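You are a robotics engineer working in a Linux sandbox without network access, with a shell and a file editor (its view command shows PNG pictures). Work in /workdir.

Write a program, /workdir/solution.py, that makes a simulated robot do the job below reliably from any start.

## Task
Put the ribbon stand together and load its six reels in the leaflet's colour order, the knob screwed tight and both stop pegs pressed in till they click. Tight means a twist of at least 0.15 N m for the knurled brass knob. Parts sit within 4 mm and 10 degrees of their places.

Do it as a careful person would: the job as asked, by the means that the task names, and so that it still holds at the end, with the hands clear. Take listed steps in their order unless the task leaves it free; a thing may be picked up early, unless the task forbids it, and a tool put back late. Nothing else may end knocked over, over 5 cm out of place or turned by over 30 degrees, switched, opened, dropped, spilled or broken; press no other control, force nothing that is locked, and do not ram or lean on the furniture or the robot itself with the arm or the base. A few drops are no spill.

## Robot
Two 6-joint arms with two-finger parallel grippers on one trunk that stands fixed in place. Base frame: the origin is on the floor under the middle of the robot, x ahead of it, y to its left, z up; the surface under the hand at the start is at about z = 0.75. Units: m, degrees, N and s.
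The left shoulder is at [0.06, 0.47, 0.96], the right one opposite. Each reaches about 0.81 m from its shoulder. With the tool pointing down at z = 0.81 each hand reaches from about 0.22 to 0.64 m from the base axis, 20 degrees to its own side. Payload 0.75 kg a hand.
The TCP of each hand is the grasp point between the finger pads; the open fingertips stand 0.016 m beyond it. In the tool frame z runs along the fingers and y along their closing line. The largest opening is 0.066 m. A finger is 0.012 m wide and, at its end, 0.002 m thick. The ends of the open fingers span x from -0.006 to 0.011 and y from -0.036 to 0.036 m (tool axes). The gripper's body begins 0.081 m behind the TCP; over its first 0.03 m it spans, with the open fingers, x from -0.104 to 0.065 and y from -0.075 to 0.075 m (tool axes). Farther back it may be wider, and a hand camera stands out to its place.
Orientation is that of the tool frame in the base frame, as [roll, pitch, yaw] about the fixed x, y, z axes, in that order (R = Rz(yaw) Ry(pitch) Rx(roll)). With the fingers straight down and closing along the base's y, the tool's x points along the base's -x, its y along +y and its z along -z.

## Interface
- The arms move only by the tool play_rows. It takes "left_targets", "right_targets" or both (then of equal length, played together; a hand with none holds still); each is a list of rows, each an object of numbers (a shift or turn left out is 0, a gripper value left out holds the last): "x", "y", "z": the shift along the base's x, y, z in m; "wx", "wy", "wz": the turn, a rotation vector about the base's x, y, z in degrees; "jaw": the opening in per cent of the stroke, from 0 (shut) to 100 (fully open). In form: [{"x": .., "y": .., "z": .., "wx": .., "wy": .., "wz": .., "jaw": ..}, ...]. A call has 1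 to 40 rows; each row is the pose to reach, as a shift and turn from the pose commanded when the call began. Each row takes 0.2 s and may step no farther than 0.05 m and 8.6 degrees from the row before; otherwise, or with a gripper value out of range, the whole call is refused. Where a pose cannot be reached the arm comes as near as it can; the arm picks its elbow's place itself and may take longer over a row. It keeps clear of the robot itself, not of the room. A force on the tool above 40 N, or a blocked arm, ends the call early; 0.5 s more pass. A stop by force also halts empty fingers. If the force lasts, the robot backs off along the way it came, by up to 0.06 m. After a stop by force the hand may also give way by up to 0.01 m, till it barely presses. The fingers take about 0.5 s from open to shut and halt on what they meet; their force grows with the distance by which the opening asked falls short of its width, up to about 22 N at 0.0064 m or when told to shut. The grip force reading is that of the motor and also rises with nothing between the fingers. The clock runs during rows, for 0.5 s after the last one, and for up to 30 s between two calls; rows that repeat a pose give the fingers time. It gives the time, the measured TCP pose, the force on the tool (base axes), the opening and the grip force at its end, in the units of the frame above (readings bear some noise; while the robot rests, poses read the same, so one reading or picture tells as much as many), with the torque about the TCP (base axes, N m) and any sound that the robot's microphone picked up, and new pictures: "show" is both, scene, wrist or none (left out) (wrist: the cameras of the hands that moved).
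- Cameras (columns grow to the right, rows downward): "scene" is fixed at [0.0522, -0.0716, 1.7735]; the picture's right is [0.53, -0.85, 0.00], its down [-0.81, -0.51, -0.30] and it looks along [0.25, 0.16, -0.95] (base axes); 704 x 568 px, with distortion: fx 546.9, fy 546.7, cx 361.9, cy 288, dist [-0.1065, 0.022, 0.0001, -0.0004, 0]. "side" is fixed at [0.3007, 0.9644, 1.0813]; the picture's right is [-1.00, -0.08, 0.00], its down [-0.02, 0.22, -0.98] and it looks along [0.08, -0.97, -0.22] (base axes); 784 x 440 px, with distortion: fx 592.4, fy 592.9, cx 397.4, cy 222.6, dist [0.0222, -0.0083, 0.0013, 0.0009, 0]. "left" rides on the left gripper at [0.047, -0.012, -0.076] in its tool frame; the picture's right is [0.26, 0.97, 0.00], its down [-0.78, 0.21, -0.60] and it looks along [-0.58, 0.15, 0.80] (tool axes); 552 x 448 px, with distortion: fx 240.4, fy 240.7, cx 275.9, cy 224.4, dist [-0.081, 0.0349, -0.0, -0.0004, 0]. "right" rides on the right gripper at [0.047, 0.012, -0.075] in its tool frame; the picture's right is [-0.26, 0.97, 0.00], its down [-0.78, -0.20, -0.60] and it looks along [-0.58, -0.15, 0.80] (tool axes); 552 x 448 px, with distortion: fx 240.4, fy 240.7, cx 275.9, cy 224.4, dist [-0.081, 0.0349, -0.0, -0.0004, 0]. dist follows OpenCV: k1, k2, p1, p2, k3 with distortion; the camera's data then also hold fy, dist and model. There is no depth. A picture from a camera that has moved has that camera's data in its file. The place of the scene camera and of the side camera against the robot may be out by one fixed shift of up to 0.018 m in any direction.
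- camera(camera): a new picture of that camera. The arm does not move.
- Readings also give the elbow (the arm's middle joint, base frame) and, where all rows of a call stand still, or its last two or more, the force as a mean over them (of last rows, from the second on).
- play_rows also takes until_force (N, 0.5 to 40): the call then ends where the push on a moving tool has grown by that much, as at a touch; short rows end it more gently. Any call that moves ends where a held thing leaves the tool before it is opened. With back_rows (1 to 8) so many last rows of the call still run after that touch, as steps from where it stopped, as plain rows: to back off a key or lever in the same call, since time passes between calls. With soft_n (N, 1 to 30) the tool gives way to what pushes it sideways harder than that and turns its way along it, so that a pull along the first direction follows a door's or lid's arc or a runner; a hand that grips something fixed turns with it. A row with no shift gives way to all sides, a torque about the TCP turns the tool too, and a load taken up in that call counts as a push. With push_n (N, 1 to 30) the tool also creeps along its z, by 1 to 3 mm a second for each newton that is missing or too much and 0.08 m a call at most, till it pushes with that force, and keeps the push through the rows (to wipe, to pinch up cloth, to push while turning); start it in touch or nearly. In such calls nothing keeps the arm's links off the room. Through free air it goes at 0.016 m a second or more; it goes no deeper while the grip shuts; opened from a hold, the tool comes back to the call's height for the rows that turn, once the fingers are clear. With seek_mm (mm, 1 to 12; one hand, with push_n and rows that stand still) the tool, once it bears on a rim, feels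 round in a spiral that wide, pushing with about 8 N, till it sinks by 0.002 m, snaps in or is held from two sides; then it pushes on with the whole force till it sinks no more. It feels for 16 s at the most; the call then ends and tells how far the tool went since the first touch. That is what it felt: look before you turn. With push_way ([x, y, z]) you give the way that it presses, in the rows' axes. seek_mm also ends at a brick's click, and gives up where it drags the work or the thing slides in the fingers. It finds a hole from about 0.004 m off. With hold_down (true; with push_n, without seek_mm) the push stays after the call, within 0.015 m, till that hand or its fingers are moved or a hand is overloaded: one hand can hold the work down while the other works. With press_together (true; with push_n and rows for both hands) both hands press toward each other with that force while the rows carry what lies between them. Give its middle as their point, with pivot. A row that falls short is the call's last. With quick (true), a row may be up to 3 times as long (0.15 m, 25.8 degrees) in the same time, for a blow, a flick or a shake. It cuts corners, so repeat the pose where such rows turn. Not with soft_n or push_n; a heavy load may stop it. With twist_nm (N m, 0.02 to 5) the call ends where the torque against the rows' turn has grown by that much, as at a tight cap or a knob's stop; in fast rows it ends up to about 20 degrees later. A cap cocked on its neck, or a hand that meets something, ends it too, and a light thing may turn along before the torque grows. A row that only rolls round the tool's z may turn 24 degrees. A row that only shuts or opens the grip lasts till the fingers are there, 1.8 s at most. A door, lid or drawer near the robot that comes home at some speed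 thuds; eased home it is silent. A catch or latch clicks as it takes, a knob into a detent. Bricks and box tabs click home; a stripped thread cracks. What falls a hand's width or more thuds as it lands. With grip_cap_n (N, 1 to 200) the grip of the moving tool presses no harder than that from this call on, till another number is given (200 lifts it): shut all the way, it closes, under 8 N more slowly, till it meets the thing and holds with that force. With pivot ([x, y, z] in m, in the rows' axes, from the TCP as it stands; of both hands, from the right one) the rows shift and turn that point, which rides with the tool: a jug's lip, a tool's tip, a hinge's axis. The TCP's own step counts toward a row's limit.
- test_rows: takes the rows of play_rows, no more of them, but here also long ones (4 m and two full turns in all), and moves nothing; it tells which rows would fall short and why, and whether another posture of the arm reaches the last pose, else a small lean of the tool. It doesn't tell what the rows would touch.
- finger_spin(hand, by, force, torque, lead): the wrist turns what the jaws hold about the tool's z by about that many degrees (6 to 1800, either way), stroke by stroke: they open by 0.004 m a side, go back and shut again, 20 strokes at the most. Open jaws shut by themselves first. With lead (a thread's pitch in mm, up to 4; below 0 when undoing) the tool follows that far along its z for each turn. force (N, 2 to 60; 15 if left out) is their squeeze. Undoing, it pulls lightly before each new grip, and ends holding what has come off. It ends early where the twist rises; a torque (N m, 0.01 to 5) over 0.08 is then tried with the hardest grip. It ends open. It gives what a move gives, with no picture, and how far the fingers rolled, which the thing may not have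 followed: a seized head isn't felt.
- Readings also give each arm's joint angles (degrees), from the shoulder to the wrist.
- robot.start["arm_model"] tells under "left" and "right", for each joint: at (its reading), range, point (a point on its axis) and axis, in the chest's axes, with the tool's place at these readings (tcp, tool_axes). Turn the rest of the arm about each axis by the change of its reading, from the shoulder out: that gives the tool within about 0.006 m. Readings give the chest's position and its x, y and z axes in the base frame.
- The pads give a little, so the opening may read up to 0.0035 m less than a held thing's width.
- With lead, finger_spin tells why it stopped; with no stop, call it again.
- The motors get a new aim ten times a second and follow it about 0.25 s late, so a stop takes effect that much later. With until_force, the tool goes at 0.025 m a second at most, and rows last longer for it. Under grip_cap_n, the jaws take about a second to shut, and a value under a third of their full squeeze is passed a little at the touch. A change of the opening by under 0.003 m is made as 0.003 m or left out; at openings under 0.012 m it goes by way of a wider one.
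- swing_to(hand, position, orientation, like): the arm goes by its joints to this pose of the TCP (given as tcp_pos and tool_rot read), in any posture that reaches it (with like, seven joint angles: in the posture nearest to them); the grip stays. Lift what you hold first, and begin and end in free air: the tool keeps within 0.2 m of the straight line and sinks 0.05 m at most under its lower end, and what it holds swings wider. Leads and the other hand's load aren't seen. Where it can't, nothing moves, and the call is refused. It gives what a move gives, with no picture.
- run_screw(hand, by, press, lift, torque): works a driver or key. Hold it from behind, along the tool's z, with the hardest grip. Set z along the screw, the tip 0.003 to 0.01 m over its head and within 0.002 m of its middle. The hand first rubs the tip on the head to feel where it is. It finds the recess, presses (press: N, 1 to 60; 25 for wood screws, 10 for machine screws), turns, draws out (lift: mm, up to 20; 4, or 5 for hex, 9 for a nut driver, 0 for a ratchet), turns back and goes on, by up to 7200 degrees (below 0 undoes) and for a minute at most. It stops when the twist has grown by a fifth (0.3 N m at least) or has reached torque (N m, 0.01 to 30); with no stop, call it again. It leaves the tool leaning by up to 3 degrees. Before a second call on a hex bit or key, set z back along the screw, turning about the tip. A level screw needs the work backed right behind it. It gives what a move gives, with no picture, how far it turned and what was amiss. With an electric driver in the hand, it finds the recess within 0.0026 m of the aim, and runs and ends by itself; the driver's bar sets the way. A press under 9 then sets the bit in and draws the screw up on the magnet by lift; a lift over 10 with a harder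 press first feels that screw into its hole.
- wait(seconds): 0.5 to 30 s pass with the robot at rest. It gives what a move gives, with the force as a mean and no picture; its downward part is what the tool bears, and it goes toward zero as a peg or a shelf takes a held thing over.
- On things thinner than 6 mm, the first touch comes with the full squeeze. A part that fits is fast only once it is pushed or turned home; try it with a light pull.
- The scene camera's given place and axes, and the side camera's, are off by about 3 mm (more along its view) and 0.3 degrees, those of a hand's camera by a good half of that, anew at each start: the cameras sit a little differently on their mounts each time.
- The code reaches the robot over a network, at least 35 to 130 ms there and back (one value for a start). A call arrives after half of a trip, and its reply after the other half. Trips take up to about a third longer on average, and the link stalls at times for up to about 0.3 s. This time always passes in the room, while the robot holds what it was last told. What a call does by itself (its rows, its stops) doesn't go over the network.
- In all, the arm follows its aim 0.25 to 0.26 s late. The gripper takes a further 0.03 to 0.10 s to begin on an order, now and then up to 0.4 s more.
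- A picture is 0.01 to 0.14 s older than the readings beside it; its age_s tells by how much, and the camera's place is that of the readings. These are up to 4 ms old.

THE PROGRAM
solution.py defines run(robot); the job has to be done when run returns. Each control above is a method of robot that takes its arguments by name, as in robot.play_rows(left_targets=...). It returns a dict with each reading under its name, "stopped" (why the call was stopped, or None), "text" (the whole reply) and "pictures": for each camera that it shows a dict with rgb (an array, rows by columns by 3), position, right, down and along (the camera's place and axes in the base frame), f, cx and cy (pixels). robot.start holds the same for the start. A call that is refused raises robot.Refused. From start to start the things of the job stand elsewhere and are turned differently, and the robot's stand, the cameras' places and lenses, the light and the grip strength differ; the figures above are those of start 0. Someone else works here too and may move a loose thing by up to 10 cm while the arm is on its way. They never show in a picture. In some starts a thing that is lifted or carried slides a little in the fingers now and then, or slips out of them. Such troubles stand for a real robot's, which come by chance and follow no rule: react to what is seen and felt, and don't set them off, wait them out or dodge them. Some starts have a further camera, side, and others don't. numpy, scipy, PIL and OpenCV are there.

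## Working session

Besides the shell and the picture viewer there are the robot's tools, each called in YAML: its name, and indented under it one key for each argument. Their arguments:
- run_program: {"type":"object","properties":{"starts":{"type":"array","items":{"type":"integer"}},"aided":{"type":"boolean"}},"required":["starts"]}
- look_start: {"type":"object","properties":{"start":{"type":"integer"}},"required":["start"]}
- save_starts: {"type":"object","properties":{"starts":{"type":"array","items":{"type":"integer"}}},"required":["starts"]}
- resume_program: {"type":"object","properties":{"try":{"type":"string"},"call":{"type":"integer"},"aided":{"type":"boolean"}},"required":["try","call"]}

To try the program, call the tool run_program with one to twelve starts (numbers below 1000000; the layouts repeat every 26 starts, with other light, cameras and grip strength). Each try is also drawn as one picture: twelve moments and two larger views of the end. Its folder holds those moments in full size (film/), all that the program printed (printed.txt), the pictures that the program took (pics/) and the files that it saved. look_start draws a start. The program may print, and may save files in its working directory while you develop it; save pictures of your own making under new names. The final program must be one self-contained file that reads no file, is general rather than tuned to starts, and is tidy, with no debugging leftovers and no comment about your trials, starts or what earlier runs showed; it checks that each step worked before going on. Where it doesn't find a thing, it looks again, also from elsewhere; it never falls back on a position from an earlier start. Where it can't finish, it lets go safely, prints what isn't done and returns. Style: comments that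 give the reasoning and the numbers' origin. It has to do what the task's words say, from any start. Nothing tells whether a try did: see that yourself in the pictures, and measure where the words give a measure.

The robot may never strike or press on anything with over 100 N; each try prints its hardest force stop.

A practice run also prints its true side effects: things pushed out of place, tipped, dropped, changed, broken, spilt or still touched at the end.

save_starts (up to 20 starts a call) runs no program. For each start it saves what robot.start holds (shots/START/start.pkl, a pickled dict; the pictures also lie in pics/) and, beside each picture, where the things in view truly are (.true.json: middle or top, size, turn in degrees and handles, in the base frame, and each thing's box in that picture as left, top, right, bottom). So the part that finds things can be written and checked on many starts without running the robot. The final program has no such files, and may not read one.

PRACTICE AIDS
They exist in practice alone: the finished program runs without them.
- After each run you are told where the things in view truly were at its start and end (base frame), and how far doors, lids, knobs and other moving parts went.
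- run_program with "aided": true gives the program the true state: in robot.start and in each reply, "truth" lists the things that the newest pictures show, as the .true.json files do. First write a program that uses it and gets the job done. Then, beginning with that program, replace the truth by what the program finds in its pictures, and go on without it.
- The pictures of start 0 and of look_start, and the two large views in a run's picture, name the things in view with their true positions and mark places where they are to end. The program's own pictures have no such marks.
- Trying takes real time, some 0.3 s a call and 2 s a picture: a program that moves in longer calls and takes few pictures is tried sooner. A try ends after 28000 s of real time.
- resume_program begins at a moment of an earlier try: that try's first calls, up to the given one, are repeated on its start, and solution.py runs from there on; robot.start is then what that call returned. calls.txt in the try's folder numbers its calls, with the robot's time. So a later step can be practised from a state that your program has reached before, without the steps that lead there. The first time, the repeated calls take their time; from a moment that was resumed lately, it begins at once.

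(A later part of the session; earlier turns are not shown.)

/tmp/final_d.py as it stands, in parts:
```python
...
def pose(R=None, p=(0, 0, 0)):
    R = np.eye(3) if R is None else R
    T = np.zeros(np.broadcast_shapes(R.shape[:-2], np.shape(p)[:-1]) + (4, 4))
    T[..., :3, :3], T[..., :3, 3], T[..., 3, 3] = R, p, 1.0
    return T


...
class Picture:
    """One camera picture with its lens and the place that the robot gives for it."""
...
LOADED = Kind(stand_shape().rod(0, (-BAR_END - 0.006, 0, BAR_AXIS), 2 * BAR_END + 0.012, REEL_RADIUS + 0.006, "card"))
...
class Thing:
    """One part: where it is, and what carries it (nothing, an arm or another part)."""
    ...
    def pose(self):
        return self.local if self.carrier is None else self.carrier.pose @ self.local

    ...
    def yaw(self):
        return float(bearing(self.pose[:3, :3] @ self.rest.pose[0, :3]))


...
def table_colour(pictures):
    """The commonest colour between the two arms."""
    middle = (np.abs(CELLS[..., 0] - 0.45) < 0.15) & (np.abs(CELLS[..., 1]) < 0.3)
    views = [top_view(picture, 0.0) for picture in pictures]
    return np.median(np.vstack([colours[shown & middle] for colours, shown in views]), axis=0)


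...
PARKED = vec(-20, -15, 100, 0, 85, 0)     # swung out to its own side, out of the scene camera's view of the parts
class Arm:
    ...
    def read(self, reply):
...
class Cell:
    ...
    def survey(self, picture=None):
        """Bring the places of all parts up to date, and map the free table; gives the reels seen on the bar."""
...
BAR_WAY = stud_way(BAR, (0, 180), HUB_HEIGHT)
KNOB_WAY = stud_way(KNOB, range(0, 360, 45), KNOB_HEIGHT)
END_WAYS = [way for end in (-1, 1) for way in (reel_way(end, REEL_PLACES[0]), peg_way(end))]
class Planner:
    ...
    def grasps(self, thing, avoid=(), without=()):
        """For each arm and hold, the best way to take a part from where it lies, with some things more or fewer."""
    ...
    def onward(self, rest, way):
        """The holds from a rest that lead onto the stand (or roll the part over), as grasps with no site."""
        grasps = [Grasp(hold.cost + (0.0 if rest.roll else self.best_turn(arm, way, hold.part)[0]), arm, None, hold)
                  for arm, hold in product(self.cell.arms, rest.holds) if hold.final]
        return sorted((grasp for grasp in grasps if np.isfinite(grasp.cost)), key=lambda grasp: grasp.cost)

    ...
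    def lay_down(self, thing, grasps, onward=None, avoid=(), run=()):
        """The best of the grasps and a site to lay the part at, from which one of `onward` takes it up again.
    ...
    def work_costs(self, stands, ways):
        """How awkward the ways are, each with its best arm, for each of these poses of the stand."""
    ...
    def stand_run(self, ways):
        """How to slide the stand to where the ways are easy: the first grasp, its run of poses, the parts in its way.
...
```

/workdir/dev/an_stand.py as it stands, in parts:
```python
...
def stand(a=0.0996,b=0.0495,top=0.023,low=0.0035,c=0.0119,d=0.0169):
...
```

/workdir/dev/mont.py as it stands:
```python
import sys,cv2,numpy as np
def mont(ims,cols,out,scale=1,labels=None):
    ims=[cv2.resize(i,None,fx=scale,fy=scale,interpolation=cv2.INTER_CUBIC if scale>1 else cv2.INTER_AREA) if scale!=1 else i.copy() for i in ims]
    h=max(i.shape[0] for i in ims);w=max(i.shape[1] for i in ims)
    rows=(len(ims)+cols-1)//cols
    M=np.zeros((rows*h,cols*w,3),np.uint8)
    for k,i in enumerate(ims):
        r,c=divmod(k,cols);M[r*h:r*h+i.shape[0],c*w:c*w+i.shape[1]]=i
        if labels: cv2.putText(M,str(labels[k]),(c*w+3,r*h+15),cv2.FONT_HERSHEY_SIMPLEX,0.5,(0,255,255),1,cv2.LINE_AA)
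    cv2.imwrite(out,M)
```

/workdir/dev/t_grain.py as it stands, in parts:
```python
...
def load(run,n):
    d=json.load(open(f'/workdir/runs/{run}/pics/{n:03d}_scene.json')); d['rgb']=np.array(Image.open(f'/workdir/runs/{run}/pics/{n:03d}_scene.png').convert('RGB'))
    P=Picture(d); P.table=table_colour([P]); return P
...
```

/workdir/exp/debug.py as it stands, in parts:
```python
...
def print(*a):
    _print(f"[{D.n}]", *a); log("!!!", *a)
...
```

View /workdir/runs/076_start357/pics/040_scene.png

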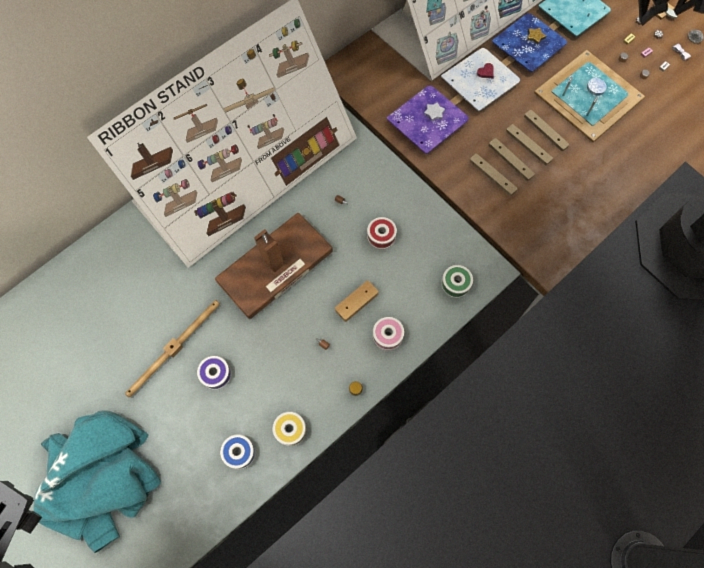

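```bash
cd /workdir/dev; cat t_barhold2.py | head -20; cat ../runs/076_start357/pics/040_scene.json | head -c 600; echo; cat ../src/e_arm.py
```

```text
src = open("dry_state.py").read(); exec(src[:src.index("def dry_place(")])
from PIL import Image
def pic(run,n,c):
    d=json.load(open(f'/workdir/runs/{run}/pics/{n:03d}_scene.json')); d['rgb']=np.array(Image.open(f'/workdir/runs/{run}/pics/{n:03d}_scene.png').convert('RGB'))
    P=Picture(d); P.place=P.place@c.scene_error; P.table=table_colour([P]); return P
def hd(g):
    T = g.site @ inv(g.hold.part); pt = apply(inv(g.hold.part), GRIP)
    return f"{g.arm.hand[0]} x{pt[0]*1000:.0f} tilt{angle_between(T[:3,2],-UP):.0f} c{g.cost:.1f}"
ims=[]
for run,n in (('073_start346',40),('072_start346',40),('072_start346',4)):
    c = load('/workdir/runs/073_start346/ov/state_0028.pkl', 8); p = Planner(c)
    c.survey(pic(run,n,c)); print(run, c.bar.pose[:3,3]*1000, c.bar.yaw(), [a.offset for a in c.arms])
    gs = p.grasps(c.bar); print([hd(g) for g in gs[:10]])
    cost, g, site = p.fetch(c.bar, BAR_WAY); print('   fetch', round(cost,1), hd(g), site is not None and site[:3,3])
    ims.append(np.dstack([(c.bare>0)*120,(c.bare>0)*120,(c.clutter==0)*255]).astype(np.uint8)[::-1,::-1])
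cv2.imwrite('/workdir/v/a.png',np.hstack(ims)); print(ims[0].shape)
# as the hand saw it
def hpic(run,n,c):
    d=json.load(open(f'/workdir/runs/{run}/pics/{n:03d}_left.json')); d['rgb']=np.array(Image.open(f'/workdir/runs/{run}/pics/{n:03d}_left.png').convert('RGB')); return d
for seed in range(6):
{"position": [0.1281, 0.2643, 1.777], "right": [-0.6615, -0.7499, 0.0], "down": [-0.7021, 0.6194, -0.3512], "along": [0.2634, -0.2323, -0.9363], "f": 606.0, "cx": 361.9, "cy": 288.0, "fy": 605.8, "dist": [-0.1065, 0.022, 0.0001, -0.0004, 0], "model": "radial", "age_s": 0.076}
# ---------------------------------------------------------------------------
# Keeping clear: the arm as balls among the things' shapes.
# ---------------------------------------------------------------------------
class Trouble(Exception):
    """A step did not work; the caller may look again and retry."""


class Refusal(Trouble):
    """The robot would not take a call; nothing has moved."""


class Obstacles:
    """Things to keep clear of, and a map of how far each cell of the table lies from unknown clutter."""

    def __init__(self, things, clutter):
        self.bodies, self.clutter = [(thing.shape, thing.pose) for thing in things], clutter

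    def clearance(self, centres, radii):
        """The room round each ball, counted up to 5 cm."""
        points, radii = centres.reshape(-1, 3), np.broadcast_to(radii, centres.shape[:-1]).ravel()
        room = np.full(len(points), 0.05)
        for shape, T in self.bodies:
            near = np.flatnonzero(np.linalg.norm(points - T[:3, 3], axis=1) < shape.size + 0.05 + radii)
            room[near] = np.minimum(room[near], shape.distance(apply(inv(T), points[near])) - radii[near])
        return room.reshape(centres.shape[:-1])

    def crowding(self, centres, radii):
        """How deep each ball is in the clutter, if that is 5 cm high."""
        above = np.maximum(centres[..., 2] - TABLE - 0.05, 0)
        return np.maximum(radii + 0.005 - np.hypot(self.clutter[cell_of(centres)], above), 0)


# The robot's own platform juts out 2 cm above the table's near edge.
PLATFORM_EDGE = 0.181
PLATFORM = Kind(Shape().box((-0.2, -0.6, 0.77), (PLATFORM_EDGE, 0.6, 0.836), "steel", edges=False))

FINGER_BALLS = np.array([(0.004, 0.002, 0.012, 0.004), (0.004, 0.003, 0.003, 0.007), (0.003, 0.006, -0.011, 0.011),
                         (0.009, 0.012, -0.028, 0.011), (-0.006, 0.012, -0.028, 0.011),
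                         (0.016, 0.014, -0.052, 0.017), (-0.008, 0.014, -0.052, 0.017), (0.0, 0.014, -0.072, 0.02)])


def gripper_balls(hand, width):
    """Fingers, rail, body, wrist, the small camera (+x) and the big bracket (-x), in tool axes."""
    fingers = [np.column_stack([on_finger(FINGER_BALLS[:, :3], sign, width), FINGER_BALLS[:, 3]]) for sign in (-1, 1)]
    lens = -0.012 * SIDE[hand]
    body = [(0.0, y, -0.098, 0.021) for y in (-0.057, -0.028, 0.0, 0.028, 0.057)] + [
        (-0.005, -0.02, -0.125, 0.033), (-0.005, 0.02, -0.125, 0.033), (-0.005, 0, -0.16, 0.036), (0, 0, -0.2, 0.045),
        (0.052, lens, -0.082, 0.015), (0.033, lens, -0.088, 0.009), (-0.045, 0, -0.135, 0.018),
        (-0.087, -0.009, -0.116, 0.02), (-0.087, 0.009, -0.116, 0.02), (-0.07, 0, -0.135, 0.024)]
    return np.vstack(fingers + [body])


def moved_balls(T, balls):
    """The centres of balls carried by one pose or many."""
    return balls[:, :3] @ np.swapaxes(T[..., :3, :3], -1, -2) + T[..., None, :3, 3]


# ---------------------------------------------------------------------------
# One arm. Its joints read true but for a fixed offset each, which the pictures reveal;
# all poses here are true ones.
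# ---------------------------------------------------------------------------
STROKE = 0.066
GRIP = vec(0.004, 0.0, 0.012)     # the middle of the pads' ends, in tool axes
FOREARM_BALLS = np.array([(0.15, 0.047), (0.3, 0.04), (0.5, 0.025), (0.7, 0.03), (1.0, 0.045)])  # share, radius
STIFFNESS = vec(160, 223, 365, 60, 130, 60)     # N m a radian: the force readings against each joint's lag
OVER_ALL = TABLE + 0.165        # the loaded stand is 15 cm high
PARKED = vec(-20, -15, 100, 0, 85, 0)     # swung out to its own side, out of the scene camera's view of the parts


class Arm:
    def __init__(self, cell, hand, start):
        self.cell, self.hand = cell, hand
        self.offset = np.zeros(6)
        self.table = None       # the table's colour in this hand's camera
        self.way_out = None     # the pose in free air that the hand can go straight back to from its work
        self.read(start)
        # `aim` is the posture last commanded; `bias` is how far the dead bands' edges lie off their usual place.
        self.bias = np.zeros((2, 6))
        self.aim = self.q + self.band(self.q).mean(0)
        self.given_mount = inv(forward(hand, self.q)[0]) @ Picture(start["pictures"][hand]).place
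        self.mount = self.given_mount

    def read(self, reply):
        self.width = reply[self.hand + "_grip_width"]
        self.torque = np.array(reply[self.hand + "_wrist_torque"], float)
        self.q = np.delete(np.array(reply[self.hand + "_joint angles"], float), 2)
        turn = Rotation.from_euler("xyz", reply[self.hand + "_tool_rot"], degrees=True).as_matrix()
        # The angles read to 0.1 degree (1 mm at the hand), the pose to 0.1 mm: take the angles from it.
        q = inverse(self.hand, pose(turn, reply[self.hand + "_tcp_pos"]))
        if np.abs(q - self.q).max() < 3.0:
            self.q = q

    def tool(self, q=None):
        return forward(self.hand, (self.q if q is None else q) + self.offset)[0]

    @property
    def pose(self):
        return self.tool()

    def margins(self, T):
        """The readings at which the tool is at T, and how far each lies inside its range.

        Under 15 degrees of wrist bend the robot might flip the wrist; a nearly straight elbow
        (at 11 degrees) can't be steered outward.
        """
        q = wrap(inverse(self.hand, T) - self.offset)
        low = np.maximum(JOINT_LOW, (-180, -180, 18 - self.offset[2], -180, 11, -180))
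        return q, np.minimum(q - low, JOINT_HIGH - q)

    def posture(self, T, margin=2.0):
        q, margins = self.margins(T)
        return q if margins.min() > margin else None

    def balls(self, q, width, load=np.zeros((0, 4))):
        """Centres and radii: the fingers first, then the gripper, its load and the forearm."""
        T, elbow, wrist = forward(self.hand, q + self.offset)
        hand = np.vstack([gripper_balls(self.hand, width), load])
        forearm = wrist[..., None, :] + FOREARM_BALLS[:, :1] * (elbow - wrist)[..., None, :]
        return np.concatenate([moved_balls(T, hand), forearm], -2), np.concatenate([hand[:, 3], FOREARM_BALLS[:, 1]])

    def off_platform(self, q, width):
        """The room to the platform as the robot reckons it: without the offsets, and 6 mm short of it."""
        centres, radii = self.balls(q - self.offset, width)
        return (PLATFORM.shape.distance(centres) - radii).min(-1) - 0.006

    def strain(self, runs, width, obstacles):
        """How awkward each run of tool poses is, from 0 up; infinite where it can't be done.

        A joint within 25 degrees of its end costs up to 2, and so does a gap of under 15 mm.
        """
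        q, margins = self.margins(runs)
        # The last 10 degrees of the elbow give only 5 mm of reach; they are kept for corrections.
        margins = margins.min(-2) - (0, 0, 10, 0, 3, 0)
        cost = 2 * (np.maximum(1 - margins / 25, 0) ** 2).sum(-1)
        cost += 0.3 * ((q[..., 3::2] / (120, 180)) ** 2).sum(-1).max(-1)
        cost[(margins.min(-1) < 4) | (np.ptp(q, axis=-2).max(-1) > 90)] = np.inf
        able = np.isfinite(cost)
        centres, radii = self.balls(q[able], width)
        over_table = (centres[..., 2] - radii - TABLE)[..., 2 * len(FINGER_BALLS):]
        room = np.minimum(obstacles.clearance(centres, radii).min((1, 2)), over_table.min((1, 2)))
        room = np.minimum(room, self.off_platform(q[able], width).min(1))
        cost[able] += np.where(room > 0.001, 2 * np.maximum(1 - room / 0.015, 0) ** 2, np.inf)
        cost[able] += 300 * obstacles.crowding(centres, radii).max((1, 2))
        return cost

    def band(self, q):
        """Command minus reading (degrees) at which each joint starts to turn down and up.

        The joints are springs with dry friction. At the shoulder, sag and friction grow
        with how far out the elbow and the wrist are. The figures are the joints' measured lags.
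        """
        _, elbow, wrist = forward(self.hand, q)
        out_elbow, out_wrist = (norm((p - shoulder(self.hand))[:2]) for p in (elbow, wrist))
        return self.bias + np.array([(-0.14, -0.4 - 4.7 * out_wrist, -0.78, -0.18, -0.28, -0.2),
                                     (0.14, 0.15 - 2.4 * out_elbow, 0.18, 0.22, 0.20, 0.22)])

    def aims(self, postures):
        """The commands that lead the joints through these postures, each dead band taken up."""
        q, slack, commands = self.q.copy(), self.aim - self.q, []
        for goal in postures:
            low, high = self.band(goal)
            moves = np.abs(goal - q) > 0.1
            slack = np.clip(np.where(moves, np.where(goal > q, high, low), slack), low, high)
            q = np.where(moves, goal, q)
            commands.append(q + slack)
        return commands

    def play(self, commands, jaw=None, **options):
        """One call of rows through the commanded postures."""
        start = forward(self.hand, self.aim)[0]
        rows = []
        for command in commands:
            T = forward(self.hand, command)[0]
            values = np.concatenate([T[:3, 3] - start[:3, 3], rotvec(T[:3, :3] @ start[:3, :3].T)])
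            rows.append(dict(zip(("x", "y", "z", "wx", "wy", "wz"), map(float, values))))
            if jaw is not None:
                rows[-1]["jaw"] = float(np.clip(100 * jaw / STROKE, 0, 100))
        reply = self.cell.call("play_rows", **{self.hand + "_targets": rows}, **options)
        self.aim = commands[-1]
        if reply["stopped"]:
            self.relax()
        return reply

    def swing(self, command):
        """Command a posture outright. Rows leave each joint some 0.2 degrees off its aim, this 0.05."""
        T = forward(self.hand, command)[0]
        angles = Rotation.from_matrix(T[:3, :3]).as_euler("xyz", degrees=True)
        try:
            reply = self.cell.call("swing_to", hand=self.hand, position=T[:3, 3].tolist(),
                                   orientation=angles.tolist(), like=np.insert(command, 2, 0.0).tolist())
        except Refusal:
            return self.play([command] * 2)
        self.aim = command
        if reply["stopped"]:
            self.aim = self.q + self.band(self.q).mean(0)
            raise Trouble(f"the {self.hand} arm was stopped: {reply['stopped']}")
        return reply

    def relax(self):
        """Command the present posture, so that the arm bears on nothing."""
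        self.swing(self.q + self.band(self.q).mean(0))

    def follow(self, postures, jaw=None, rest=1, **options):
        """Go through the postures, a row each, and stand for `rest` more rows."""
        commands = []
        for command in self.aims(postures):
            last = commands[-1] if commands else self.aim
            distance, angle = gap(forward(self.hand, last)[0], forward(self.hand, command)[0])
            parts = int(max(distance / 0.045, angle / 8.0)) + 1
            commands += [last + (command - last) * (k + 1) / parts for k in range(parts)]
        commands += [commands[-1]] * rest
        # A row's turn is counted from the call's start, so no call may turn the tool half a turn.
        for first in range(0, len(commands), 21):
            reply = self.play(commands[first:first + 21], jaw, **options)
            if reply["stopped"]:
                raise Trouble(f"the {self.hand} arm was stopped: {reply['stopped']}")
        return reply

    def line(self, A, B, step, margin=1.0):
        """Postures along the straight way from pose A to pose B, or None if it leaves the arm's range."""
        distance, angle = gap(A, B)
        count = int(max(distance / step, angle / 4.0)) + 1
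        postures = [self.posture(between(A, B, (k + 1) / count), margin) for k in range(count)]
        if any(q is None for q in postures) or any(np.abs(a - b).max() > 60 for a, b in zip(postures, postures[1:])):
            return None
        return postures

    def glide(self, T, step=0.008, **options):
        """Go straight to T, `step` m a row."""
        postures = self.line(self.tool(), T, step)
        if postures is None or np.abs(postures[0] - self.q).max() > 60:
            raise Trouble(f"the {self.hand} arm can't go straight to its goal")
        return self.follow(postures, **options)

    def jacobian(self, q, tip):
        """How far tool point `tip` goes (m) and the tool turns (degrees) for a degree of each joint."""
        now, probes = self.tool(q), [self.tool(q + 0.01 * d) for d in np.eye(6)]
        return np.array([np.concatenate([apply(P, tip) - apply(now, tip), rotvec(P[:3, :3] @ now[:3, :3].T)])
                         for P in probes]).T / 0.01

    def stroke(self, T, tip, way):
        """A joint step that takes tool point `tip` 4 mm along `way` and turns every joint by a sure amount.

        A joint that hardly turns may rest anywhere in its dead band, so the tool may tilt
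        by a degree about the tip to give each joint something to do.
        """
        J = self.jacobian(self.posture(T, 0.0), tip)
        turns = np.random.default_rng(0).normal(0, 1, (400, 3))
        turns /= np.linalg.norm(turns, axis=1)[:, None]
        steps = np.linalg.solve(J, np.column_stack([np.tile(0.004 * way, (400, 1)), turns]).T).T
        return steps[np.argmax((np.abs(steps[:, :5]) / (0.15, 0.25, 0.3, 0.45, 0.35)).min(1))]

    def settle(self, T, tip=GRIP, way=-UP, within=0.0005, along=0.0015, tries=5):
        """Bring tool point `tip` to its place at pose T, to `within` across `way` and `along` along it.

        The arm backs off 5 mm and comes in along `way`. Friction then holds every joint back
        by the same amount each time (to 0.25 mm at the hand), so each miss corrects the next run.
        """
        if self.posture(T, 1.0) is None:
            raise Trouble(f"the {self.hand} arm can't reach its goal")
        step = self.stroke(T, tip, way)
        if gap(self.tool(), T)[0] > 0.008 or gap(self.tool(), T)[1] > 4.0:
            self.glide(shifted(T, -0.005 * way), rest=0)
        bias, short = self.bias.copy(), np.inf
        for attempt in range(tries):
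            q = self.posture(T, 0.0)
            low, high = self.band(q)
            self.swing(q - 1.3 * step + np.where(step > 0, low, high))
            self.swing(q + np.where(step > 0, high, low))
            self.bias[(step > 0).astype(int), np.arange(6)] += (0.9 if attempt == 0 else 0.6) * (q - self.q)
            self.bias = np.clip(self.bias, -1.5, 1.5)
            miss = apply(T, tip) - apply(self.tool(), tip)
            if norm(np.cross(miss, way)) < within and abs(miss @ way) < along:
                return True
            # A hand that stays as short when it is sent farther has met something, and would only lean on it.
            if miss @ way > max(along, short - 0.0005):
                self.bias = bias
                self.relax()
                break
            short = miss @ way
        return False

    def feel(self, T, tip, depth, way=-UP):
        """Settle at T and go on in the same stroke by 2 mm steps; tells whether `tip` met something within `depth`."""
        self.settle(T, tip, way, within=0.0003)
        step, marks = self.stroke(T, tip, way) / 2, [apply(self.pose, tip) @ way]
        while marks[-1] < apply(T, tip) @ way + depth:
            self.swing(self.aim + step)
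            marks.append(apply(self.pose, tip) @ way)
            # A joint may stick for one step in free air, but not for two; these press with about 3 N.
            if len(marks) > 2 and marks[-1] - marks[-3] < 0.0014:
                return True
        return False

    def press(self, tip, force, q=None):
        """Bear straight down on what tool point `tip` touches, in this posture or in `q`; gives how far the tip went.

        Sent straight down, the springy arm would push sideways with 0.7 of its force and slide off.
        So each joint is wound up by its own share of the force, and by half of its friction.
        """
        q = self.q if q is None else q
        before, torques = apply(self.pose, tip), -force * np.degrees(self.jacobian(q, tip)[2])
        low, high = self.band(q)
        self.swing(q + np.degrees(torques / STIFFNESS) + (low + high) / 2 + np.tanh(torques) * (high - low) / 4)
        return apply(self.pose, tip) - before

    def set_jaw(self, width, rows=3, **options):
        return self.play([self.aim] * rows, jaw=width, **options)

    def roll(self, angle, step, **options):
        """Turn the last joint alone by `angle`, `step` degrees a row; a stop ends it."""
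        count = math.ceil(abs(angle) / step)
        commands = [self.aim + vec(0, 0, 0, 0, 0, angle * (k + 1) / count) for k in range(count)]
        for first in range(0, count, int(170 / step)):
            reply = self.play(commands[first:first + int(170 / step)], **options)
            if reply["stopped"]:
                break
        return reply

    def withdraw(self):
        way_out, self.way_out = self.way_out, None
        for share in (1.0, 0.6, 0.3) if way_out is not None else ():
            if self.line(self.pose, between(self.pose, way_out, share), 0.008):
                return self.glide(between(self.pose, way_out, share))

    def route(self, goal, obstacles, width, load):
        """Postures that lead to the goal posture with 15 mm of room, or as much as the two ends have."""
        def room(postures):
            centres, radii = self.balls(np.array(postures), width, load)
            least = np.minimum(obstacles.clearance(centres, radii), centres[..., 2] - radii - TABLE - 0.015).min(-1)
            return np.minimum(least, self.off_platform(np.array(postures), width))

        def clear(corners):
            postures = []
            for a, b in zip(corners, corners[1:]):
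                count = int(max(np.abs(b - a)[:3].sum() / 2.0, np.abs(b - a)[3:].sum() / 6.0)) + 1
                postures += [a + (b - a) * (k + 1) / count for k in range(count)]
            ramp = 0.001 * np.arange(len(postures))
            return np.all(room(postures) > np.minimum(np.minimum(ends[0] + ramp, ends[1] + ramp[::-1]), 0.015))

        def raised(q, lift):
            # Drawing the shoulder back lifts the hand; the wrist makes up for it.
            return np.clip(q + (0, -lift, 0, 0, lift * math.cos(math.radians(q[3])), 0),
                           np.maximum(JOINT_LOW + 5, (-180, -180, 25, -180, 15, -180)), JOINT_HIGH - 5)

        def ascent(q):
            """From q straight up till hand and load are over all things, or as far as there is room and reach."""
            centres, radii = self.balls(q, width, load)
            postures = [q]
            for lift in np.arange(0.025, OVER_ALL - (centres[:, 2] - radii).min() + 0.025, 0.025):
                higher = self.posture(shifted(self.tool(q), lift * UP))
                if higher is None or np.abs(higher - postures[-1]).max() > 30 or room([higher]) < min(room([q]), 0.015):
                    break
                postures.append(higher)
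            return postures

        def options(start, end, chances):
            straight = self.line(self.tool(start), self.tool(end), 0.02) if len(load) else None
            if straight and np.abs(straight[0] - start).max() < 30:
                yield straight[:-1]
            for a, b in ((0, 0), (8, 0), (0, 8), (8, 8), (16, 0), (0, 16), (16, 8), (8, 16), (16, 16), (25, 25)):
                yield [raised(start, a)] * (a > 0) + [raised(end, b)] * (b > 0)
            generator = np.random.default_rng(0)
            for _ in range(chances):
                yield [raised(q + generator.normal(0, 1, 6) * (10, 0, 12, 12, 12, 15), generator.uniform(5, 35))
                       for q in (start, end)]

        ends = room([self.q, goal]) - 0.002
        # Somebody may shift the stand meanwhile, so long ways lead over the top of it; but a part
        # that goes back to the table stays low, in case it slips.
        high = gap(self.tool(), self.tool(goal))[0] > 0.04 and not (len(load) and self.tool(goal)[2, 3] < TABLE + 0.1)
        for up, down, chances in [(ascent(self.q), ascent(goal)[::-1], 0)] * int(high) + [([self.q], [goal], 400)]:
            for vias in options(up[-1], down[0], chances):
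                if clear(up + vias + down):
                    return up + vias + down
        raise Trouble(f"the {self.hand} arm finds no free way")

    def travel(self, goal, obstacles, load, jaw=None):
        """Go to a posture round the obstacles, easing in at the end."""
        corners = self.route(goal, obstacles, max(self.width, jaw or 0.0), load)
        postures = []
        for a, b in zip(corners, corners[1:]):
            length = max(np.abs(b - a) / (5.0, 5.0, 7.0, 7.0, 8.0, 12.0))
            count = int(max(length, gap(self.tool(a), self.tool(b))[1] / 7.0)) + 1
            shares = (np.arange(count) + 1) / count
            if b is goal:
                shares = np.concatenate([shares[:-1], 1 - vec(0.4, 0.1, 0) / count])
            postures += [a + (b - a) * share for share in shares]
        self.bias *= 0.5
        self.follow(postures, jaw)
        if np.abs(self.q - goal).max() > 8.0:
            raise Trouble(f"the {self.hand} arm did not get where it was sent")

    def look(self):
        """A picture of the hand's camera, with its true place and the fingers masked."""
        picture = Picture(self.cell.call("camera", camera=self.hand)["pictures"][self.hand])
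        picture.q, picture.opening = self.q, self.width
        return self.place(picture)

    def place(self, picture):
        picture.place, picture.table = self.tool(picture.q) @ self.mount, self.table
        picture.hidden = finger_mask(picture, self.mount, picture.opening)
        return picture

    def find_mount(self, pictures):
        """Where the camera truly sits, from the open fingers' outline; it may be 8 mm out along its view."""
        outline, spread = finger_outline(self.width), vec(0.05, 0.05, 0.05, 0.003, 0.003, 0.005)
        # The lightest of all views has the fingers on a light ground; cutting off the dark tones
        # wipes out the edges between their own faces.
        lightest = np.max([picture.rgb for picture in pictures], axis=0)
        flat = pictures[0].showing(np.maximum(lightest, 0.5 * np.percentile(lightest, 75)))
        rough = max((fit_shape(flat, outline, inv(shifted(self.given_mount, (0, y, z))), spread, (10, 7, 4, 3),
                               prior=inv(self.given_mount))
                     for y in (-0.003, 0.0, 0.003) for z in (-0.005, 0.0, 0.005)), key=lambda fit: fit.share)
        fits = [fit_shape(picture.showing(picture.rgb), outline, rough.X, spread, (2, 2), prior=inv(self.given_mount))
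                for picture in pictures]
        places = [inv(fit.X)[:3, 3] for fit in fits if fit.share > 0.7]
        if places:
            self.mount = pose(self.given_mount[:3, :3], np.median(places, axis=0))
        return bool(places)
```

```bash
cd /workdir/dev; cat > t_mem.py <<'EOF'
import resource, tracemalloc
exec(open("lib.py").read())
from PIL import Image
class Fake:
    class Refused(Exception): pass
def rawpic(run, n, cam="scene"):
    d=json.load(open(f'/workdir/runs/{run}/pics/{n:03d}_{cam}.json')); d['rgb']=np.array(Image.open(f'/workdir/runs/{run}/pics/{n:03d}_{cam}.png').convert('RGB')); return d
def cell_from(run, n, seed=0):
    r = Fake(); r.start = pickle.load(open('/workdir/shots/0/start.pkl','rb')); c = Cell(r)
    P = Picture(rawpic(run, n)); P.table = table_colour([P]); c.survey(P)
    g = np.random.default_rng(seed)
    for a in c.arms: a.offset = g.normal(0,1,6)*(1,.5,.6,2.5,1.6,2.5); a.q = PARKED.copy()
    return c
rss = lambda: resource.getrusage(resource.RUSAGE_SELF).ru_maxrss / 1024
def meas(name, f):
    tracemalloc.reset_peak(); t = time.process_time(); r = f()
    print(f"{name}: {time.process_time()-t:.1f}s peak {tracemalloc.get_traced_memory()[1]/1e6:.0f} MB rss {rss():.0f}", flush=True); return r
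if __name__ == "__main__":
    tracemalloc.start()
    run, n = sys.argv[1], int(sys.argv[2])
    c = meas("survey", lambda: cell_from(run, n, int(sys.argv[3]) if len(sys.argv) > 3 else 0)); p = Planner(c); ways = [BAR_WAY, KNOB_WAY] + END_WAYS
    print([(t.name, t.known) for t in c.parts if not t.known], c.order, c.stand.pose[:3,3], c.stand.yaw())
    print(meas("work", lambda: p.work_costs(c.stand.pose[None], ways)))
    g, run_, inw = meas("stand_run", lambda: p.stand_run(ways)); print(g and len(run_), [t.name for t in inw])
    for t in inw[:1] or [c.knob]:
        r = meas("lay_down", lambda: p.lay_down(t, p.grasps(t), None, [Thing("room", LOADED, place=run_[-1])], run_[1:]))
    r = meas("fetch", lambda: p.lay_down(c.bar, p.grasps(c.bar), p.onward(c.bar.rest, BAR_WAY)))
EOF
time python3 t_mem.py 076_start357 40
```

```text
survey: 9.7s peak 140 MB rss 273
[] ['purple', 'blue', 'green', 'yellow', 'pink', 'red'] [0.5559 0.101  0.744 ] -89.23978187976577
work: 0.0s peak 10 MB rss 273
[inf]
stand_run: 20.9s peak 745 MB rss 860
6 []
lay_down: 2.6s peak 69 MB rss 860
fetch: 1.7s peak 56 MB rss 860
real	0m25.019s
user	0m34.668s
sys	0m0.972s
```

```bash
cd /workdir; cat src/c_parts.py; sed -n 1,110p src/b_fit.py
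```

```text
# ---------------------------------------------------------------------------
# The kit's parts and the robot's fingers, as measured in close pictures.
# ---------------------------------------------------------------------------
TABLE = 0.75
PLATE_TOP = 0.023   # the plate stands on 3 mm feet
SEAT = 0.115        # top of the post, above the table
STUD_TOP = 0.141
HUB_HEIGHT, HUB_WIDTH = 0.016, 0.020
BAR_AXIS = SEAT + HUB_HEIGHT / 2
BAR_END, PEG_HOLE, ROD_RADIUS = 0.113, 0.104, 0.006
REEL_PLACES = (0.028, 0.0545, 0.081)    # from the bar's middle, to scale off the leaflet's view from above
REEL_RADIUS, REEL_WIDTH, BORE_RADIUS = 0.027, 0.024, 0.0065
KNOB_RADIUS, KNOB_HEIGHT = 0.0113, 0.017
PEG_RADIUS, PEG_HEAD, PEG_PIN = 0.0065, 0.0157, 0.0104
PEG_TIP = vec(0, 0, -PEG_HEAD / 2 - PEG_PIN)


def stand_shape():
    """Origin under the post on the table, x along the plate, the label toward -y."""
    shape = Shape()
    shape.box((-0.0996, -0.0495, 0.0035), (0.0996, 0.0495, PLATE_TOP), "walnut")
    shape.box((-0.0119, -0.0169, PLATE_TOP), (0.0119, 0.0169, SEAT), "walnut")
    shape.box((-0.0119, -0.0169, SEAT), (0.0119, -0.011, SEAT + 0.006), "walnut")
    shape.box((-0.0119, 0.011, SEAT), (0.0119, 0.0169, SEAT + 0.006), "walnut")
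    shape.patch((0, -0.035, PLATE_TOP), (0.0405, 0, 0), (0, 0.0072, 0), UP, -LIGHTER)
    shape.patch((0, -0.0495, 0.013), (0.0405, 0, 0), (0, 0, 0.007), vec(0, -1, 0), -LIGHTER)
    return shape.rod(2, (0, 0, SEAT), STUD_TOP - SEAT, 0.0028, "steel", rims=(1,))


def bar_shape():
    """Origin in the middle of the hub, x along the bar, z along its holes."""
    shape = Shape().box((-0.013, -HUB_WIDTH / 2, -HUB_HEIGHT / 2), (0.013, HUB_WIDTH / 2, HUB_HEIGHT / 2), "beech")
    for end in (-1, 1):
        # Each arm ends in a 3 mm chamfer; a thinner stub stands for it.
        shape.rod(0, (0.013 if end > 0 else -0.110, 0, 0), 0.097, ROD_RADIUS, "beech", rims=())
        shape.rod(0, (0.110 if end > 0 else -BAR_END, 0, 0), 0.003, 0.0037, "beech", rims=(int(end > 0),), sides=False)
        shape.ring((end * PEG_HOLE, 0, ROD_RADIUS - 0.0001), 2, 1, 0.0018, LIGHTER)
    shape.ring((0, 0, HUB_HEIGHT / 2), 2, 1, 0.0032, LIGHTER)
    return shape


def reel_shape():
    """Origin in the middle, z along the bore. Each white flange bears a ring in the ribbon's colour."""
    shape = Shape().rod(2, (0, 0, -REEL_WIDTH / 2), REEL_WIDTH, REEL_RADIUS, "card", rims=(), sides=False)
    rings = ((REEL_RADIUS, ANY_STEP), (0.02275, LIGHTER), (0.013, -LIGHTER), (BORE_RADIUS, LIGHTER))
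    for face, (radius, step) in product((-1, 1), rings):
        shape.ring((0, 0, face * REEL_WIDTH / 2), 2, face, radius, step)
    return shape


def knob_shape():
    """Origin in the middle, the closed end toward +z."""
    return Shape(0.0012).rod(2, (0, 0, -KNOB_HEIGHT / 2), KNOB_HEIGHT, KNOB_RADIUS, "brass", rounded=0.0003)


def peg_shape():
    """Origin in the middle of the head, the pin toward -z."""
    shape = Shape(0.001).rod(2, (0, 0, -PEG_HEAD / 2), PEG_HEAD, PEG_RADIUS, "walnut", rounded=0.0003)
    return shape.rod(2, PEG_TIP, PEG_PIN, 0.00185, "steel", rims=(0,), rounded=0.0002)


def block_shape():
    """The kit's spare block with two holes, which stays where it is. Origin in the middle."""
    shape = Shape().box((-0.04, -0.015, -0.008), (0.04, 0.015, 0.008), "beech")
    for end in (-1, 1):
        shape.ring((end * 0.025, 0, 0.008), 2, 1, 0.0018, LIGHTER)
    return shape


# One finger as two convex pieces: x, distance outward of half the opening, z (tool axes).
# The inner faces toe in by 5 degrees, so the grip lies near the tips, 4 mm off the tool's z axis.
FINGER_BLADE = np.array([(-0.0004, 0, 0.016), (0.0094, 0, 0.016), (-0.0004, 0.002, 0.016), (0.0094, 0.002, 0.016),
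                         (-0.024, 0.006, -0.053), (0.0215, 0.005, -0.036), (-0.024, 0.024, -0.053),
                         (0.0215, 0.021, -0.036), (0.0165, 0.012, -0.015)])
FINGER_ROOT = np.array([(x, y, z) for y in (0.006, 0.024) for x, z in (
    (0.021, -0.036), (0.029, -0.044), (0.032, -0.054), (0.029, -0.062), (-0.020, -0.080), (-0.024, -0.053))])


def on_finger(points, sign, width):
    return np.asarray(points) * (1, sign, 1) + (0, sign * width / 2, 0)


def finger_outline(width):
    """The fingers' straight edges that a hand camera sees dark against the table."""
    shape = Shape(0.001)
    for sign in (-1, 1):
        back, front, heel, outer, shin = on_finger(
            [(-0.0004, 0, 0.016), (0.0094, 0, 0.016), (-0.0164, 0.0041, -0.030),
             (0.0088, 0.0018, 0.0135), (0.0165, 0.0114, -0.015)], sign, width)
        face = vec(0.5, -0.4 * sign, -0.7)
        shape.line(back + 0.05 * (heel - back), heel, face, vec(-1, -sign, 0), LIGHTER)
        shape.line(back + 0.1 * (front - back), back + 0.9 * (front - back), face, UP, LIGHTER)
        shape.line(outer + (0.0012, 0, 0), shin, face, vec(1, 0, 0), LIGHTER)
    return shape


def finger_mask(picture, mount, width):
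    """The pixels that the fingers cover, with 3 px to spare."""
    mask = np.zeros(picture.hidden.shape, np.uint8)
    for sign in (-1, 1):
        for piece in (FINGER_BLADE, FINGER_ROOT):
            corners = apply(inv(mount), on_finger(piece, sign, width))
            share = np.linspace(0, 1, 5)[:, None, None, None]
            points = (share * corners[:, None] + (1 - share) * corners[None]).reshape(-1, 3)
            hull = cv2.convexHull(np.rint(picture.project(points[points[:, 2] > 0.004])).astype(np.int32))
            cv2.fillConvexPoly(mask, hull, 1)
    return cv2.dilate(mask, cv2.getStructuringElement(cv2.MORPH_ELLIPSE, (7, 7))) > 0


# ---------------------------------------------------------------------------
# How each kind of part lies on the table, and how it may be taken from there.
# ---------------------------------------------------------------------------
# Colours as log(R/G), log(B/G) and log brightness, each less the table's. Brass may glint.
TONES = dict(purple=[(0.29, 0.75, -0.5)], blue=[(-0.38, 0.55, -0.25)], green=[(-0.42, -0.34, -0.35)],
             yellow=[(0.08, -0.6, 0.15)], pink=[(0.27, 0.1, 0.1)], red=[(1.03, 0.09, -0.6)],
             walnut=[(0.34, -0.22, -0.6)], beech=[(0.25, -0.36, -0.09)],
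             brass=[(0.29, -1.04, -0.5), (0.1, -0.6, 0.3), (0.05, -0.15, 0.55)])
RIBBONS = ("purple", "blue", "green", "yellow", "pink", "red")
ALL_ROUND = tuple(range(0, 360, 15))
LYING = frame((-1, 0, 0), UP)       # a round part on its side, its -z end toward +x


class Hold(namedtuple("Hold", "part cost final opening", defaults=(0.0, False, None))):
    """`part` is the part's pose in tool axes. Only a `final` hold suits the way onto the stand, or the roll."""

    def near(self, part):
        distance, angle = gap(self.part, part)
        return distance < 0.005 and angle < 8.0


def tool_turn(direction, tilt=0.0, lean=0.0):
    """The fingers down, then tilted toward `direction` (camera low) and leant across it."""
    return rot_z(direction) @ rot_x(lean) @ rot_y(-tilt) @ np.diag([-1.0, 1.0, -1.0])


class Rest:
    """One way to lie on the table, at yaw 0.

    From above it shows as a `blob` (length, width, height), `holed` in the middle or not. A search
    tries `turns` of the blob's yaw; `spins` are the yaws at which the part is the same as before.
    """

    def __init__(self, turn, height, blob, turns=(0,), spins=(0,), holed=False):
        self.pose, self.blob, self.turns, self.spins, self.holed = pose(turn, (0, 0, height)), blob, turns, spins, holed
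        self.holds, self.roll = [], []

    def at(self, x, y, yaw):
        return pose(rot_z(yaw), np.stack(np.broadcast_arrays(x, y, TABLE), -1)) @ self.pose

    def taken(self, directions, tilts, lowest, final=False, cost=0.0, leans=(0,), across=0.004, points=((0, 0, 0),),
              opening=None):
        """Add holds, the earlier tilts preferred, whose fingertips stay `lowest` above the table.

        One of the part's `points` lies at tool x = `across`, at most 8 mm into the fingers.
        """
        points = apply(self.pose, points)
        for direction, (rank, tilt), lean, point in product(directions, enumerate(tilts), leans, points):
            R = tool_turn(direction, tilt, lean)
            dip = min((FINGER_BLADE[:2, 0] - across) * R[2, 0])
            depth = max(0.008, FINGER_BLADE[0, 2] + (point[2] + dip - lowest) / R[2, 2])
            tool = pose(R, point - R @ (across, 0, depth))
            self.holds.append(Hold(inv(tool) @ self.pose, cost + 0.15 * rank, final, opening))
        return self

    def rolls(self, rot_about, next_height):
        """Set the poses (own axes) through which a part that lies wrongly is turned about a level axis.

        It goes 5 mm clear of the table, and is set down 17 degrees past the point where it tips onto its next face.
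        """
        height = self.pose[2, 3]
        stroke = math.degrees(math.atan2(next_height, height)) + 17
        for angle, up in ((0, 0.005), (stroke / 2, 0.005), (stroke, 0.005), (stroke, -0.001)):
            level = heading(angle) @ (height, next_height, 0)
            self.roll.append(inv(self.pose) @ pose(rot_about(angle) @ self.pose[:3, :3], (level + up) * UP))
        return self


# `widths` are the openings that a good grip reads, `opening` is the one to approach with,
# and `share` is the least share of its edges that a picture must show to count.
Kind = namedtuple("Kind", "shape rests widths opening share", defaults=([None], None, None, 0.4))

# The camera or its bracket meets the table at tilts past 48 and -42 degrees, unless the hand is up on the post.
# The stand's lowest holds pass under the reels.
STAND = Kind(stand_shape(), [
    Rest(None, 0.0, (0.2, 0.1, PLATE_TOP), turns=(0, 180))
    .taken((90, -90), (45, 30, 60, 72, -45, -60, -72, 80), 0, points=[0.095 * UP])
    .taken((0, 180), (45, 30, 60, 72, -45, -60, -72, 80), 0, points=[0.095 * UP], cost=0.3)
    .taken((90, -90), (72, 60, -72), 0, points=[0.065 * UP], cost=1.0)
    .taken((90, -90), (66, 56, 76), 0, points=[0.05 * UP], cost=1.5)], (0.020, 0.036), 0.06, 0.35)

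# The fingertips must stay above the post's cheeks, which reach 6 mm up the hub. Where the hub is
# hemmed in, the bar is drawn out by an arm; the round arms also let the hand roll it off its side.
BAR_BLOB, BAR_ARMS = (0.226, 0.012, 0.012), np.outer((0.03, -0.03, 0.06, -0.06, 0.1, -0.1), (1, 0, 0))
BAR = Kind(bar_shape(), [
    Rest(None, HUB_HEIGHT / 2, BAR_BLOB, spins=(0, 180), holed=True)
    .taken((0,), (0, 12, -12, 24, -24, 36, -36), 0.0075, True)
    .taken((0,), (0, 12, -12, 24, -24), 0.005, cost=0.5, leans=(14, -14))
    .taken((0,), (0, 24, -24), 0.0058, cost=4.0, leans=(0, 28, -28), points=BAR_ARMS, opening=0.02),
    Rest(rot_x(-90), HUB_WIDTH / 2, BAR_BLOB).rolls(rot_x, HUB_HEIGHT / 2)
    .taken((0,), (0, 20, -20), 0.0065, True, leans=(-22,), points=BAR_ARMS[:2], opening=0.022)
    .taken((180,), (0, 20, -20), 0.0065, True, leans=(22,), points=BAR_ARMS[:2], opening=0.022)
    .taken((0, 180), (0, 24, -24), 0.007, cost=1.0, leans=(0, 28, -28), points=BAR_ARMS, opening=0.022)],
    (0.008, 0.024), 0.032, 0.4)

# The knob is screwed by rolling the wrist, so it is taken upright, the fingertips well above the hub.
# If it has fallen on its head, two quarter turns about the closing line set it right.
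KNOB_BLOB = (0.02, 0.02, 0.014)
KNOB = Kind(knob_shape(), [
    Rest(None, KNOB_HEIGHT / 2, KNOB_BLOB, spins=ALL_ROUND)
    .taken((0,), (0,), 0.006, True)
    .taken((0,), (0, 15, 30, -15, 42, -30), 0.003),
    Rest(rot_y(-90), KNOB_RADIUS, KNOB_BLOB, turns=tuple(range(0, 180, 30))).rolls(rot_y, KNOB_HEIGHT / 2)
    .taken((0,), (32, 42, 22), 0.005, True).taken((180,), (-22, -12, -32), 0.005, True)
    .taken((0, 180), (0, 20, -20, 40), 0.005).taken((90, -90), (0, -20, 20), 0.005, cost=1.0),
    Rest(rot_y(180), KNOB_HEIGHT / 2, KNOB_BLOB, spins=ALL_ROUND, holed=True).rolls(rot_y, KNOB_RADIUS)
    .taken((0,), (38, 44), 0.0025, True).taken((180,), (-30, -24), 0.0025, True)
    .taken((0,), (0, 15, 30, -15, 42, -30), 0.003)], (0.0145, 0.024), 0.042, 0.45)

# Reels and pegs go on with the tool turned by a right angle and the camera on top. The more
# they were tilted when taken, the higher the arm then stays above the table.
REEL = Kind(reel_shape(), [
    Rest(None, REEL_WIDTH / 2, (0.042, 0.042, REEL_WIDTH), spins=ALL_ROUND)
    .taken((0,), (28, 20, 36), 0.0028, True)
    .taken((0,), (0, -20, 43, -34), 0.0028, cost=0.2)], (0.049, 0.056), 0.066, 0.5)

# A peg that lies along something is taken end to end, or a little askew, and laid elsewhere.
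PEG = Kind(peg_shape(), [
    Rest(LYING, PEG_RADIUS, (0.014, 0.014, 0.008), turns=tuple(range(0, 360, 30)))
    .taken((0,), (20, 28, 12, 36), 0.0024, True, across=0.0045)
    .taken((0, 180), (20, 0, 32, -20, 43, -34), 0.0024, cost=0.2, across=0.0045)
    .taken((25, -25, 155, -155), (20, 32, 43), 0.0024, cost=3.0, across=0.0045)
    .taken((90, -90), (0, -20, 20, -34, 34), 0.0024, cost=2.5, across=0.0045, points=[-PEG_PIN / 2 * UP],
           opening=0.038)], (0.009, 0.027), 0.028, 0.4)

# The room that the stand takes once it is loaded, and 6 mm more, since the work on it shifts it that much.
LOADED = Kind(stand_shape().rod(0, (-BAR_END - 0.006, 0, BAR_AXIS), 2 * BAR_END + 0.012, REEL_RADIUS + 0.006, "card"))

BLOCK = Kind(block_shape(), [Rest(None, 0.008, (0.08, 0.03, 0.016), spins=(0, 180))])


class Thing:
    """One part: where it is, and what carries it (nothing, an arm or another part)."""

    def __init__(self, name, kind, colour=None, place=None):
        self.name, self.kind, self.shape, self.colour = name, kind, kind.shape, colour
        self.rest, self.carrier, self.local = kind.rests[0], None, place
        self.missing = False
        self.left_at = None     # where it was first seen, or where it last left a hand
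        self.fallen = False     # it has slipped out of the fingers, so it may lie on the stand's plate
        self.askew = False      # it may have turned in the fingers, and has to be taken anew
        self.firm = False       # it has its final place on the stand, and that has been measured

    @property
    def known(self):
        return self.local is not None and not self.missing

    @property
    def pose(self):
        return self.local if self.carrier is None else self.carrier.pose @ self.local

    def put(self, T, carrier=None):
        if self.carrier or self.left_at is None:
            self.left_at = T[:3, 3]
        self.carrier, self.local = carrier, T if carrier is None else inv(carrier.pose) @ T

    def lay(self, rest, T):
        """It has been seen lying on this rest."""
        tipped, self.rest, self.missing = rest.roll and rest is not self.rest, rest, False
        self.put(self.levelled(T))
        # Pegs click only into the bar's top, which looks like its underside. It faces the way that the bar has tipped.
        if tipped and self.kind is BAR and (self.pose[:3, 3] - self.left_at) @ self.pose[:3, 2] < 0:
            self.put(turned(self.pose, rot_z(180)))

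    def lose(self):
        self.put(self.pose)
        self.missing, self.fallen, self.firm = True, True, False

    def rides(self, carrier):
        return self.carrier is carrier or (isinstance(self.carrier, Thing) and self.carrier.rides(carrier))

    def levelled(self, T, pivot=(0, 0, 0)):
        """T turned about its own point `pivot` till it lies as the part rests."""
        return turned(T, turn_onto(T[:3, :3] @ self.rest.pose[2, :3], UP), pivot)

    def yaw(self):
        return float(bearing(self.pose[:3, :3] @ self.rest.pose[0, :3]))


# ---------------------------------------------------------------------------
# Pictures, and fitting the edges of a known shape to them.
# ---------------------------------------------------------------------------
class Picture:
    """One camera picture with its lens and the place that the robot gives for it."""

    def __init__(self, data):
        self.rgb = np.asarray(data["rgb"], np.float32)
        self.soft = cv2.GaussianBlur(self.rgb, (0, 0), 0.7)
        self.height, self.width = self.rgb.shape[:2]
        self.f = float(data["f"])
        self.K = np.array([[self.f, 0, data["cx"]], [0, data.get("fy", self.f), data["cy"]], [0, 0, 1]])
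        self.dist = np.array(data.get("dist", np.zeros(5)), float)
        self.place = pose(frame(data["along"], data["right"]), data["position"])
        self.hidden = np.zeros((self.height, self.width), bool)

    def showing(self, rgb):
        """The same view with other pixels, and nothing masked."""
        other = copy.copy(self)
        other.__dict__.pop("slopes", None)
        other.rgb, other.soft, other.hidden = rgb, cv2.GaussianBlur(rgb, (0, 0), 0.7), np.zeros_like(self.hidden)
        return other

    @cached_property
    def slopes(self):
        """The colours' slopes along columns and rows, as a share of the brightness."""
        image = cv2.GaussianBlur(self.rgb, (0, 0), 1.8)
        scale = ~self.hidden[..., None] / (image.mean(2, keepdims=True) + 20.0)
        return [(np.gradient(image, axis=k) * scale).astype(np.float32) for k in (1, 0)]

    def project(self, points):
        """Pixels of points given in the camera's axes."""
        points = np.asarray(points, float)
        xy = np.clip(points[..., :2] / np.maximum(points[..., 2:], 1e-4), -2.5, 2.5)
        x, y = xy[..., 0], xy[..., 1]
        k1, k2, p1, p2, k3 = self.dist
        r2 = x * x + y * y
        gain = 1 + r2 * (k1 + r2 * (k2 + r2 * k3))
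        u = x * gain + 2 * p1 * x * y + p2 * (r2 + 2 * x * x)
        v = y * gain + 2 * p2 * x * y + p1 * (r2 + 2 * y * y)
        return np.stack([self.K[0, 0] * u + self.K[0, 2], self.K[1, 1] * v + self.K[1, 2]], -1)

    def rays(self, pixels):
        """Directions (z = 1) in the camera's axes for pixels."""
        xy = cv2.undistortPoints(np.asarray(pixels, float).reshape(-1, 1, 2), self.K, self.dist)[:, 0]
        return np.column_stack([xy, np.ones(len(xy))])

    def sample(self, image, pixels):
        pixels = np.asarray(pixels, np.float32)
        return cv2.remap(image, pixels[..., 0], pixels[..., 1], cv2.INTER_LINEAR, borderMode=cv2.BORDER_REPLICATE)

    def shows(self, pixels):
        """Which pixels lie inside the picture and off the fingers."""
        u, v = np.rint(pixels[..., 0]).astype(int), np.rint(pixels[..., 1]).astype(int)
        inside = (u > 2) & (v > 2) & (u < self.width - 3) & (v < self.height - 3)
        return inside & ~self.hidden[np.clip(v, 0, self.height - 1), np.clip(u, 0, self.width - 1)]


# Which way the colour (R, G, B) changes on leaving one stuff for another.
# Red against blue tells wood from the grey table without heeding shadows.
ANY_STEP = vec(0, 0, 0)
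LIGHTER = vec(0.45, 0.45, 0.45)
COOLER = vec(-1.0, 0.2, 0.8)


def colour_step(inside, outside):
    if inside == outside:
        return ANY_STEP
    if (inside, outside) == ("beech", "walnut"):
        return -LIGHTER
    if inside == "steel":
        return -COOLER if outside in ("walnut", "beech") else ANY_STEP
    if inside == "brass":
        return vec(-0.3, -0.5, 1.0) if outside == "table" else ANY_STEP
    if inside in ("walnut", "beech") and outside in ("table", "steel"):
        return COOLER
    return ANY_STEP


# A box from `low` to `high`, or (with `axis`) a round rod between them.
Solid = namedtuple("Solid", "low high stuff axis radius sides rounded", defaults=(None, 0.0, False, 0.0))


class Shape:
    """A part as boxes and round rods along its own axes, with flat marks on their faces."""

    def __init__(self, spacing=0.002):
        self.spacing = spacing
        self.solids = []
        self.fixed = []

    def _add(self, points, along, face_a, face_b, out, solid, step):
        columns = [np.broadcast_to(c, points.shape) for c in (points, along, face_a, face_b, out, step)]
        self.fixed.append(np.column_stack(columns + [np.full(len(points), solid)]))

    def _between(self, a, b):
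        count = max(2, int(norm(b - a) / self.spacing))
        return a + np.outer((np.arange(count) + 0.5) / count, b - a)

    def _around(self, axis, radius):
        count = max(20, int(2 * math.pi * radius / self.spacing))
        turn = np.arange(count) * 2 * math.pi / count
        radial = np.zeros((count, 3))
        radial[:, (axis + 1) % 3], radial[:, (axis + 2) % 3] = np.cos(turn), np.sin(turn)
        return radial, np.cross(np.eye(3)[axis], radial)

    def box(self, low, high, stuff, edges=True):
        ends = np.array([low, high], float)
        self.solids.append(Solid(*ends, stuff))
        for i, j, k in ((0, 1, 2), (1, 2, 0), (2, 0, 1)) if edges else ():
```

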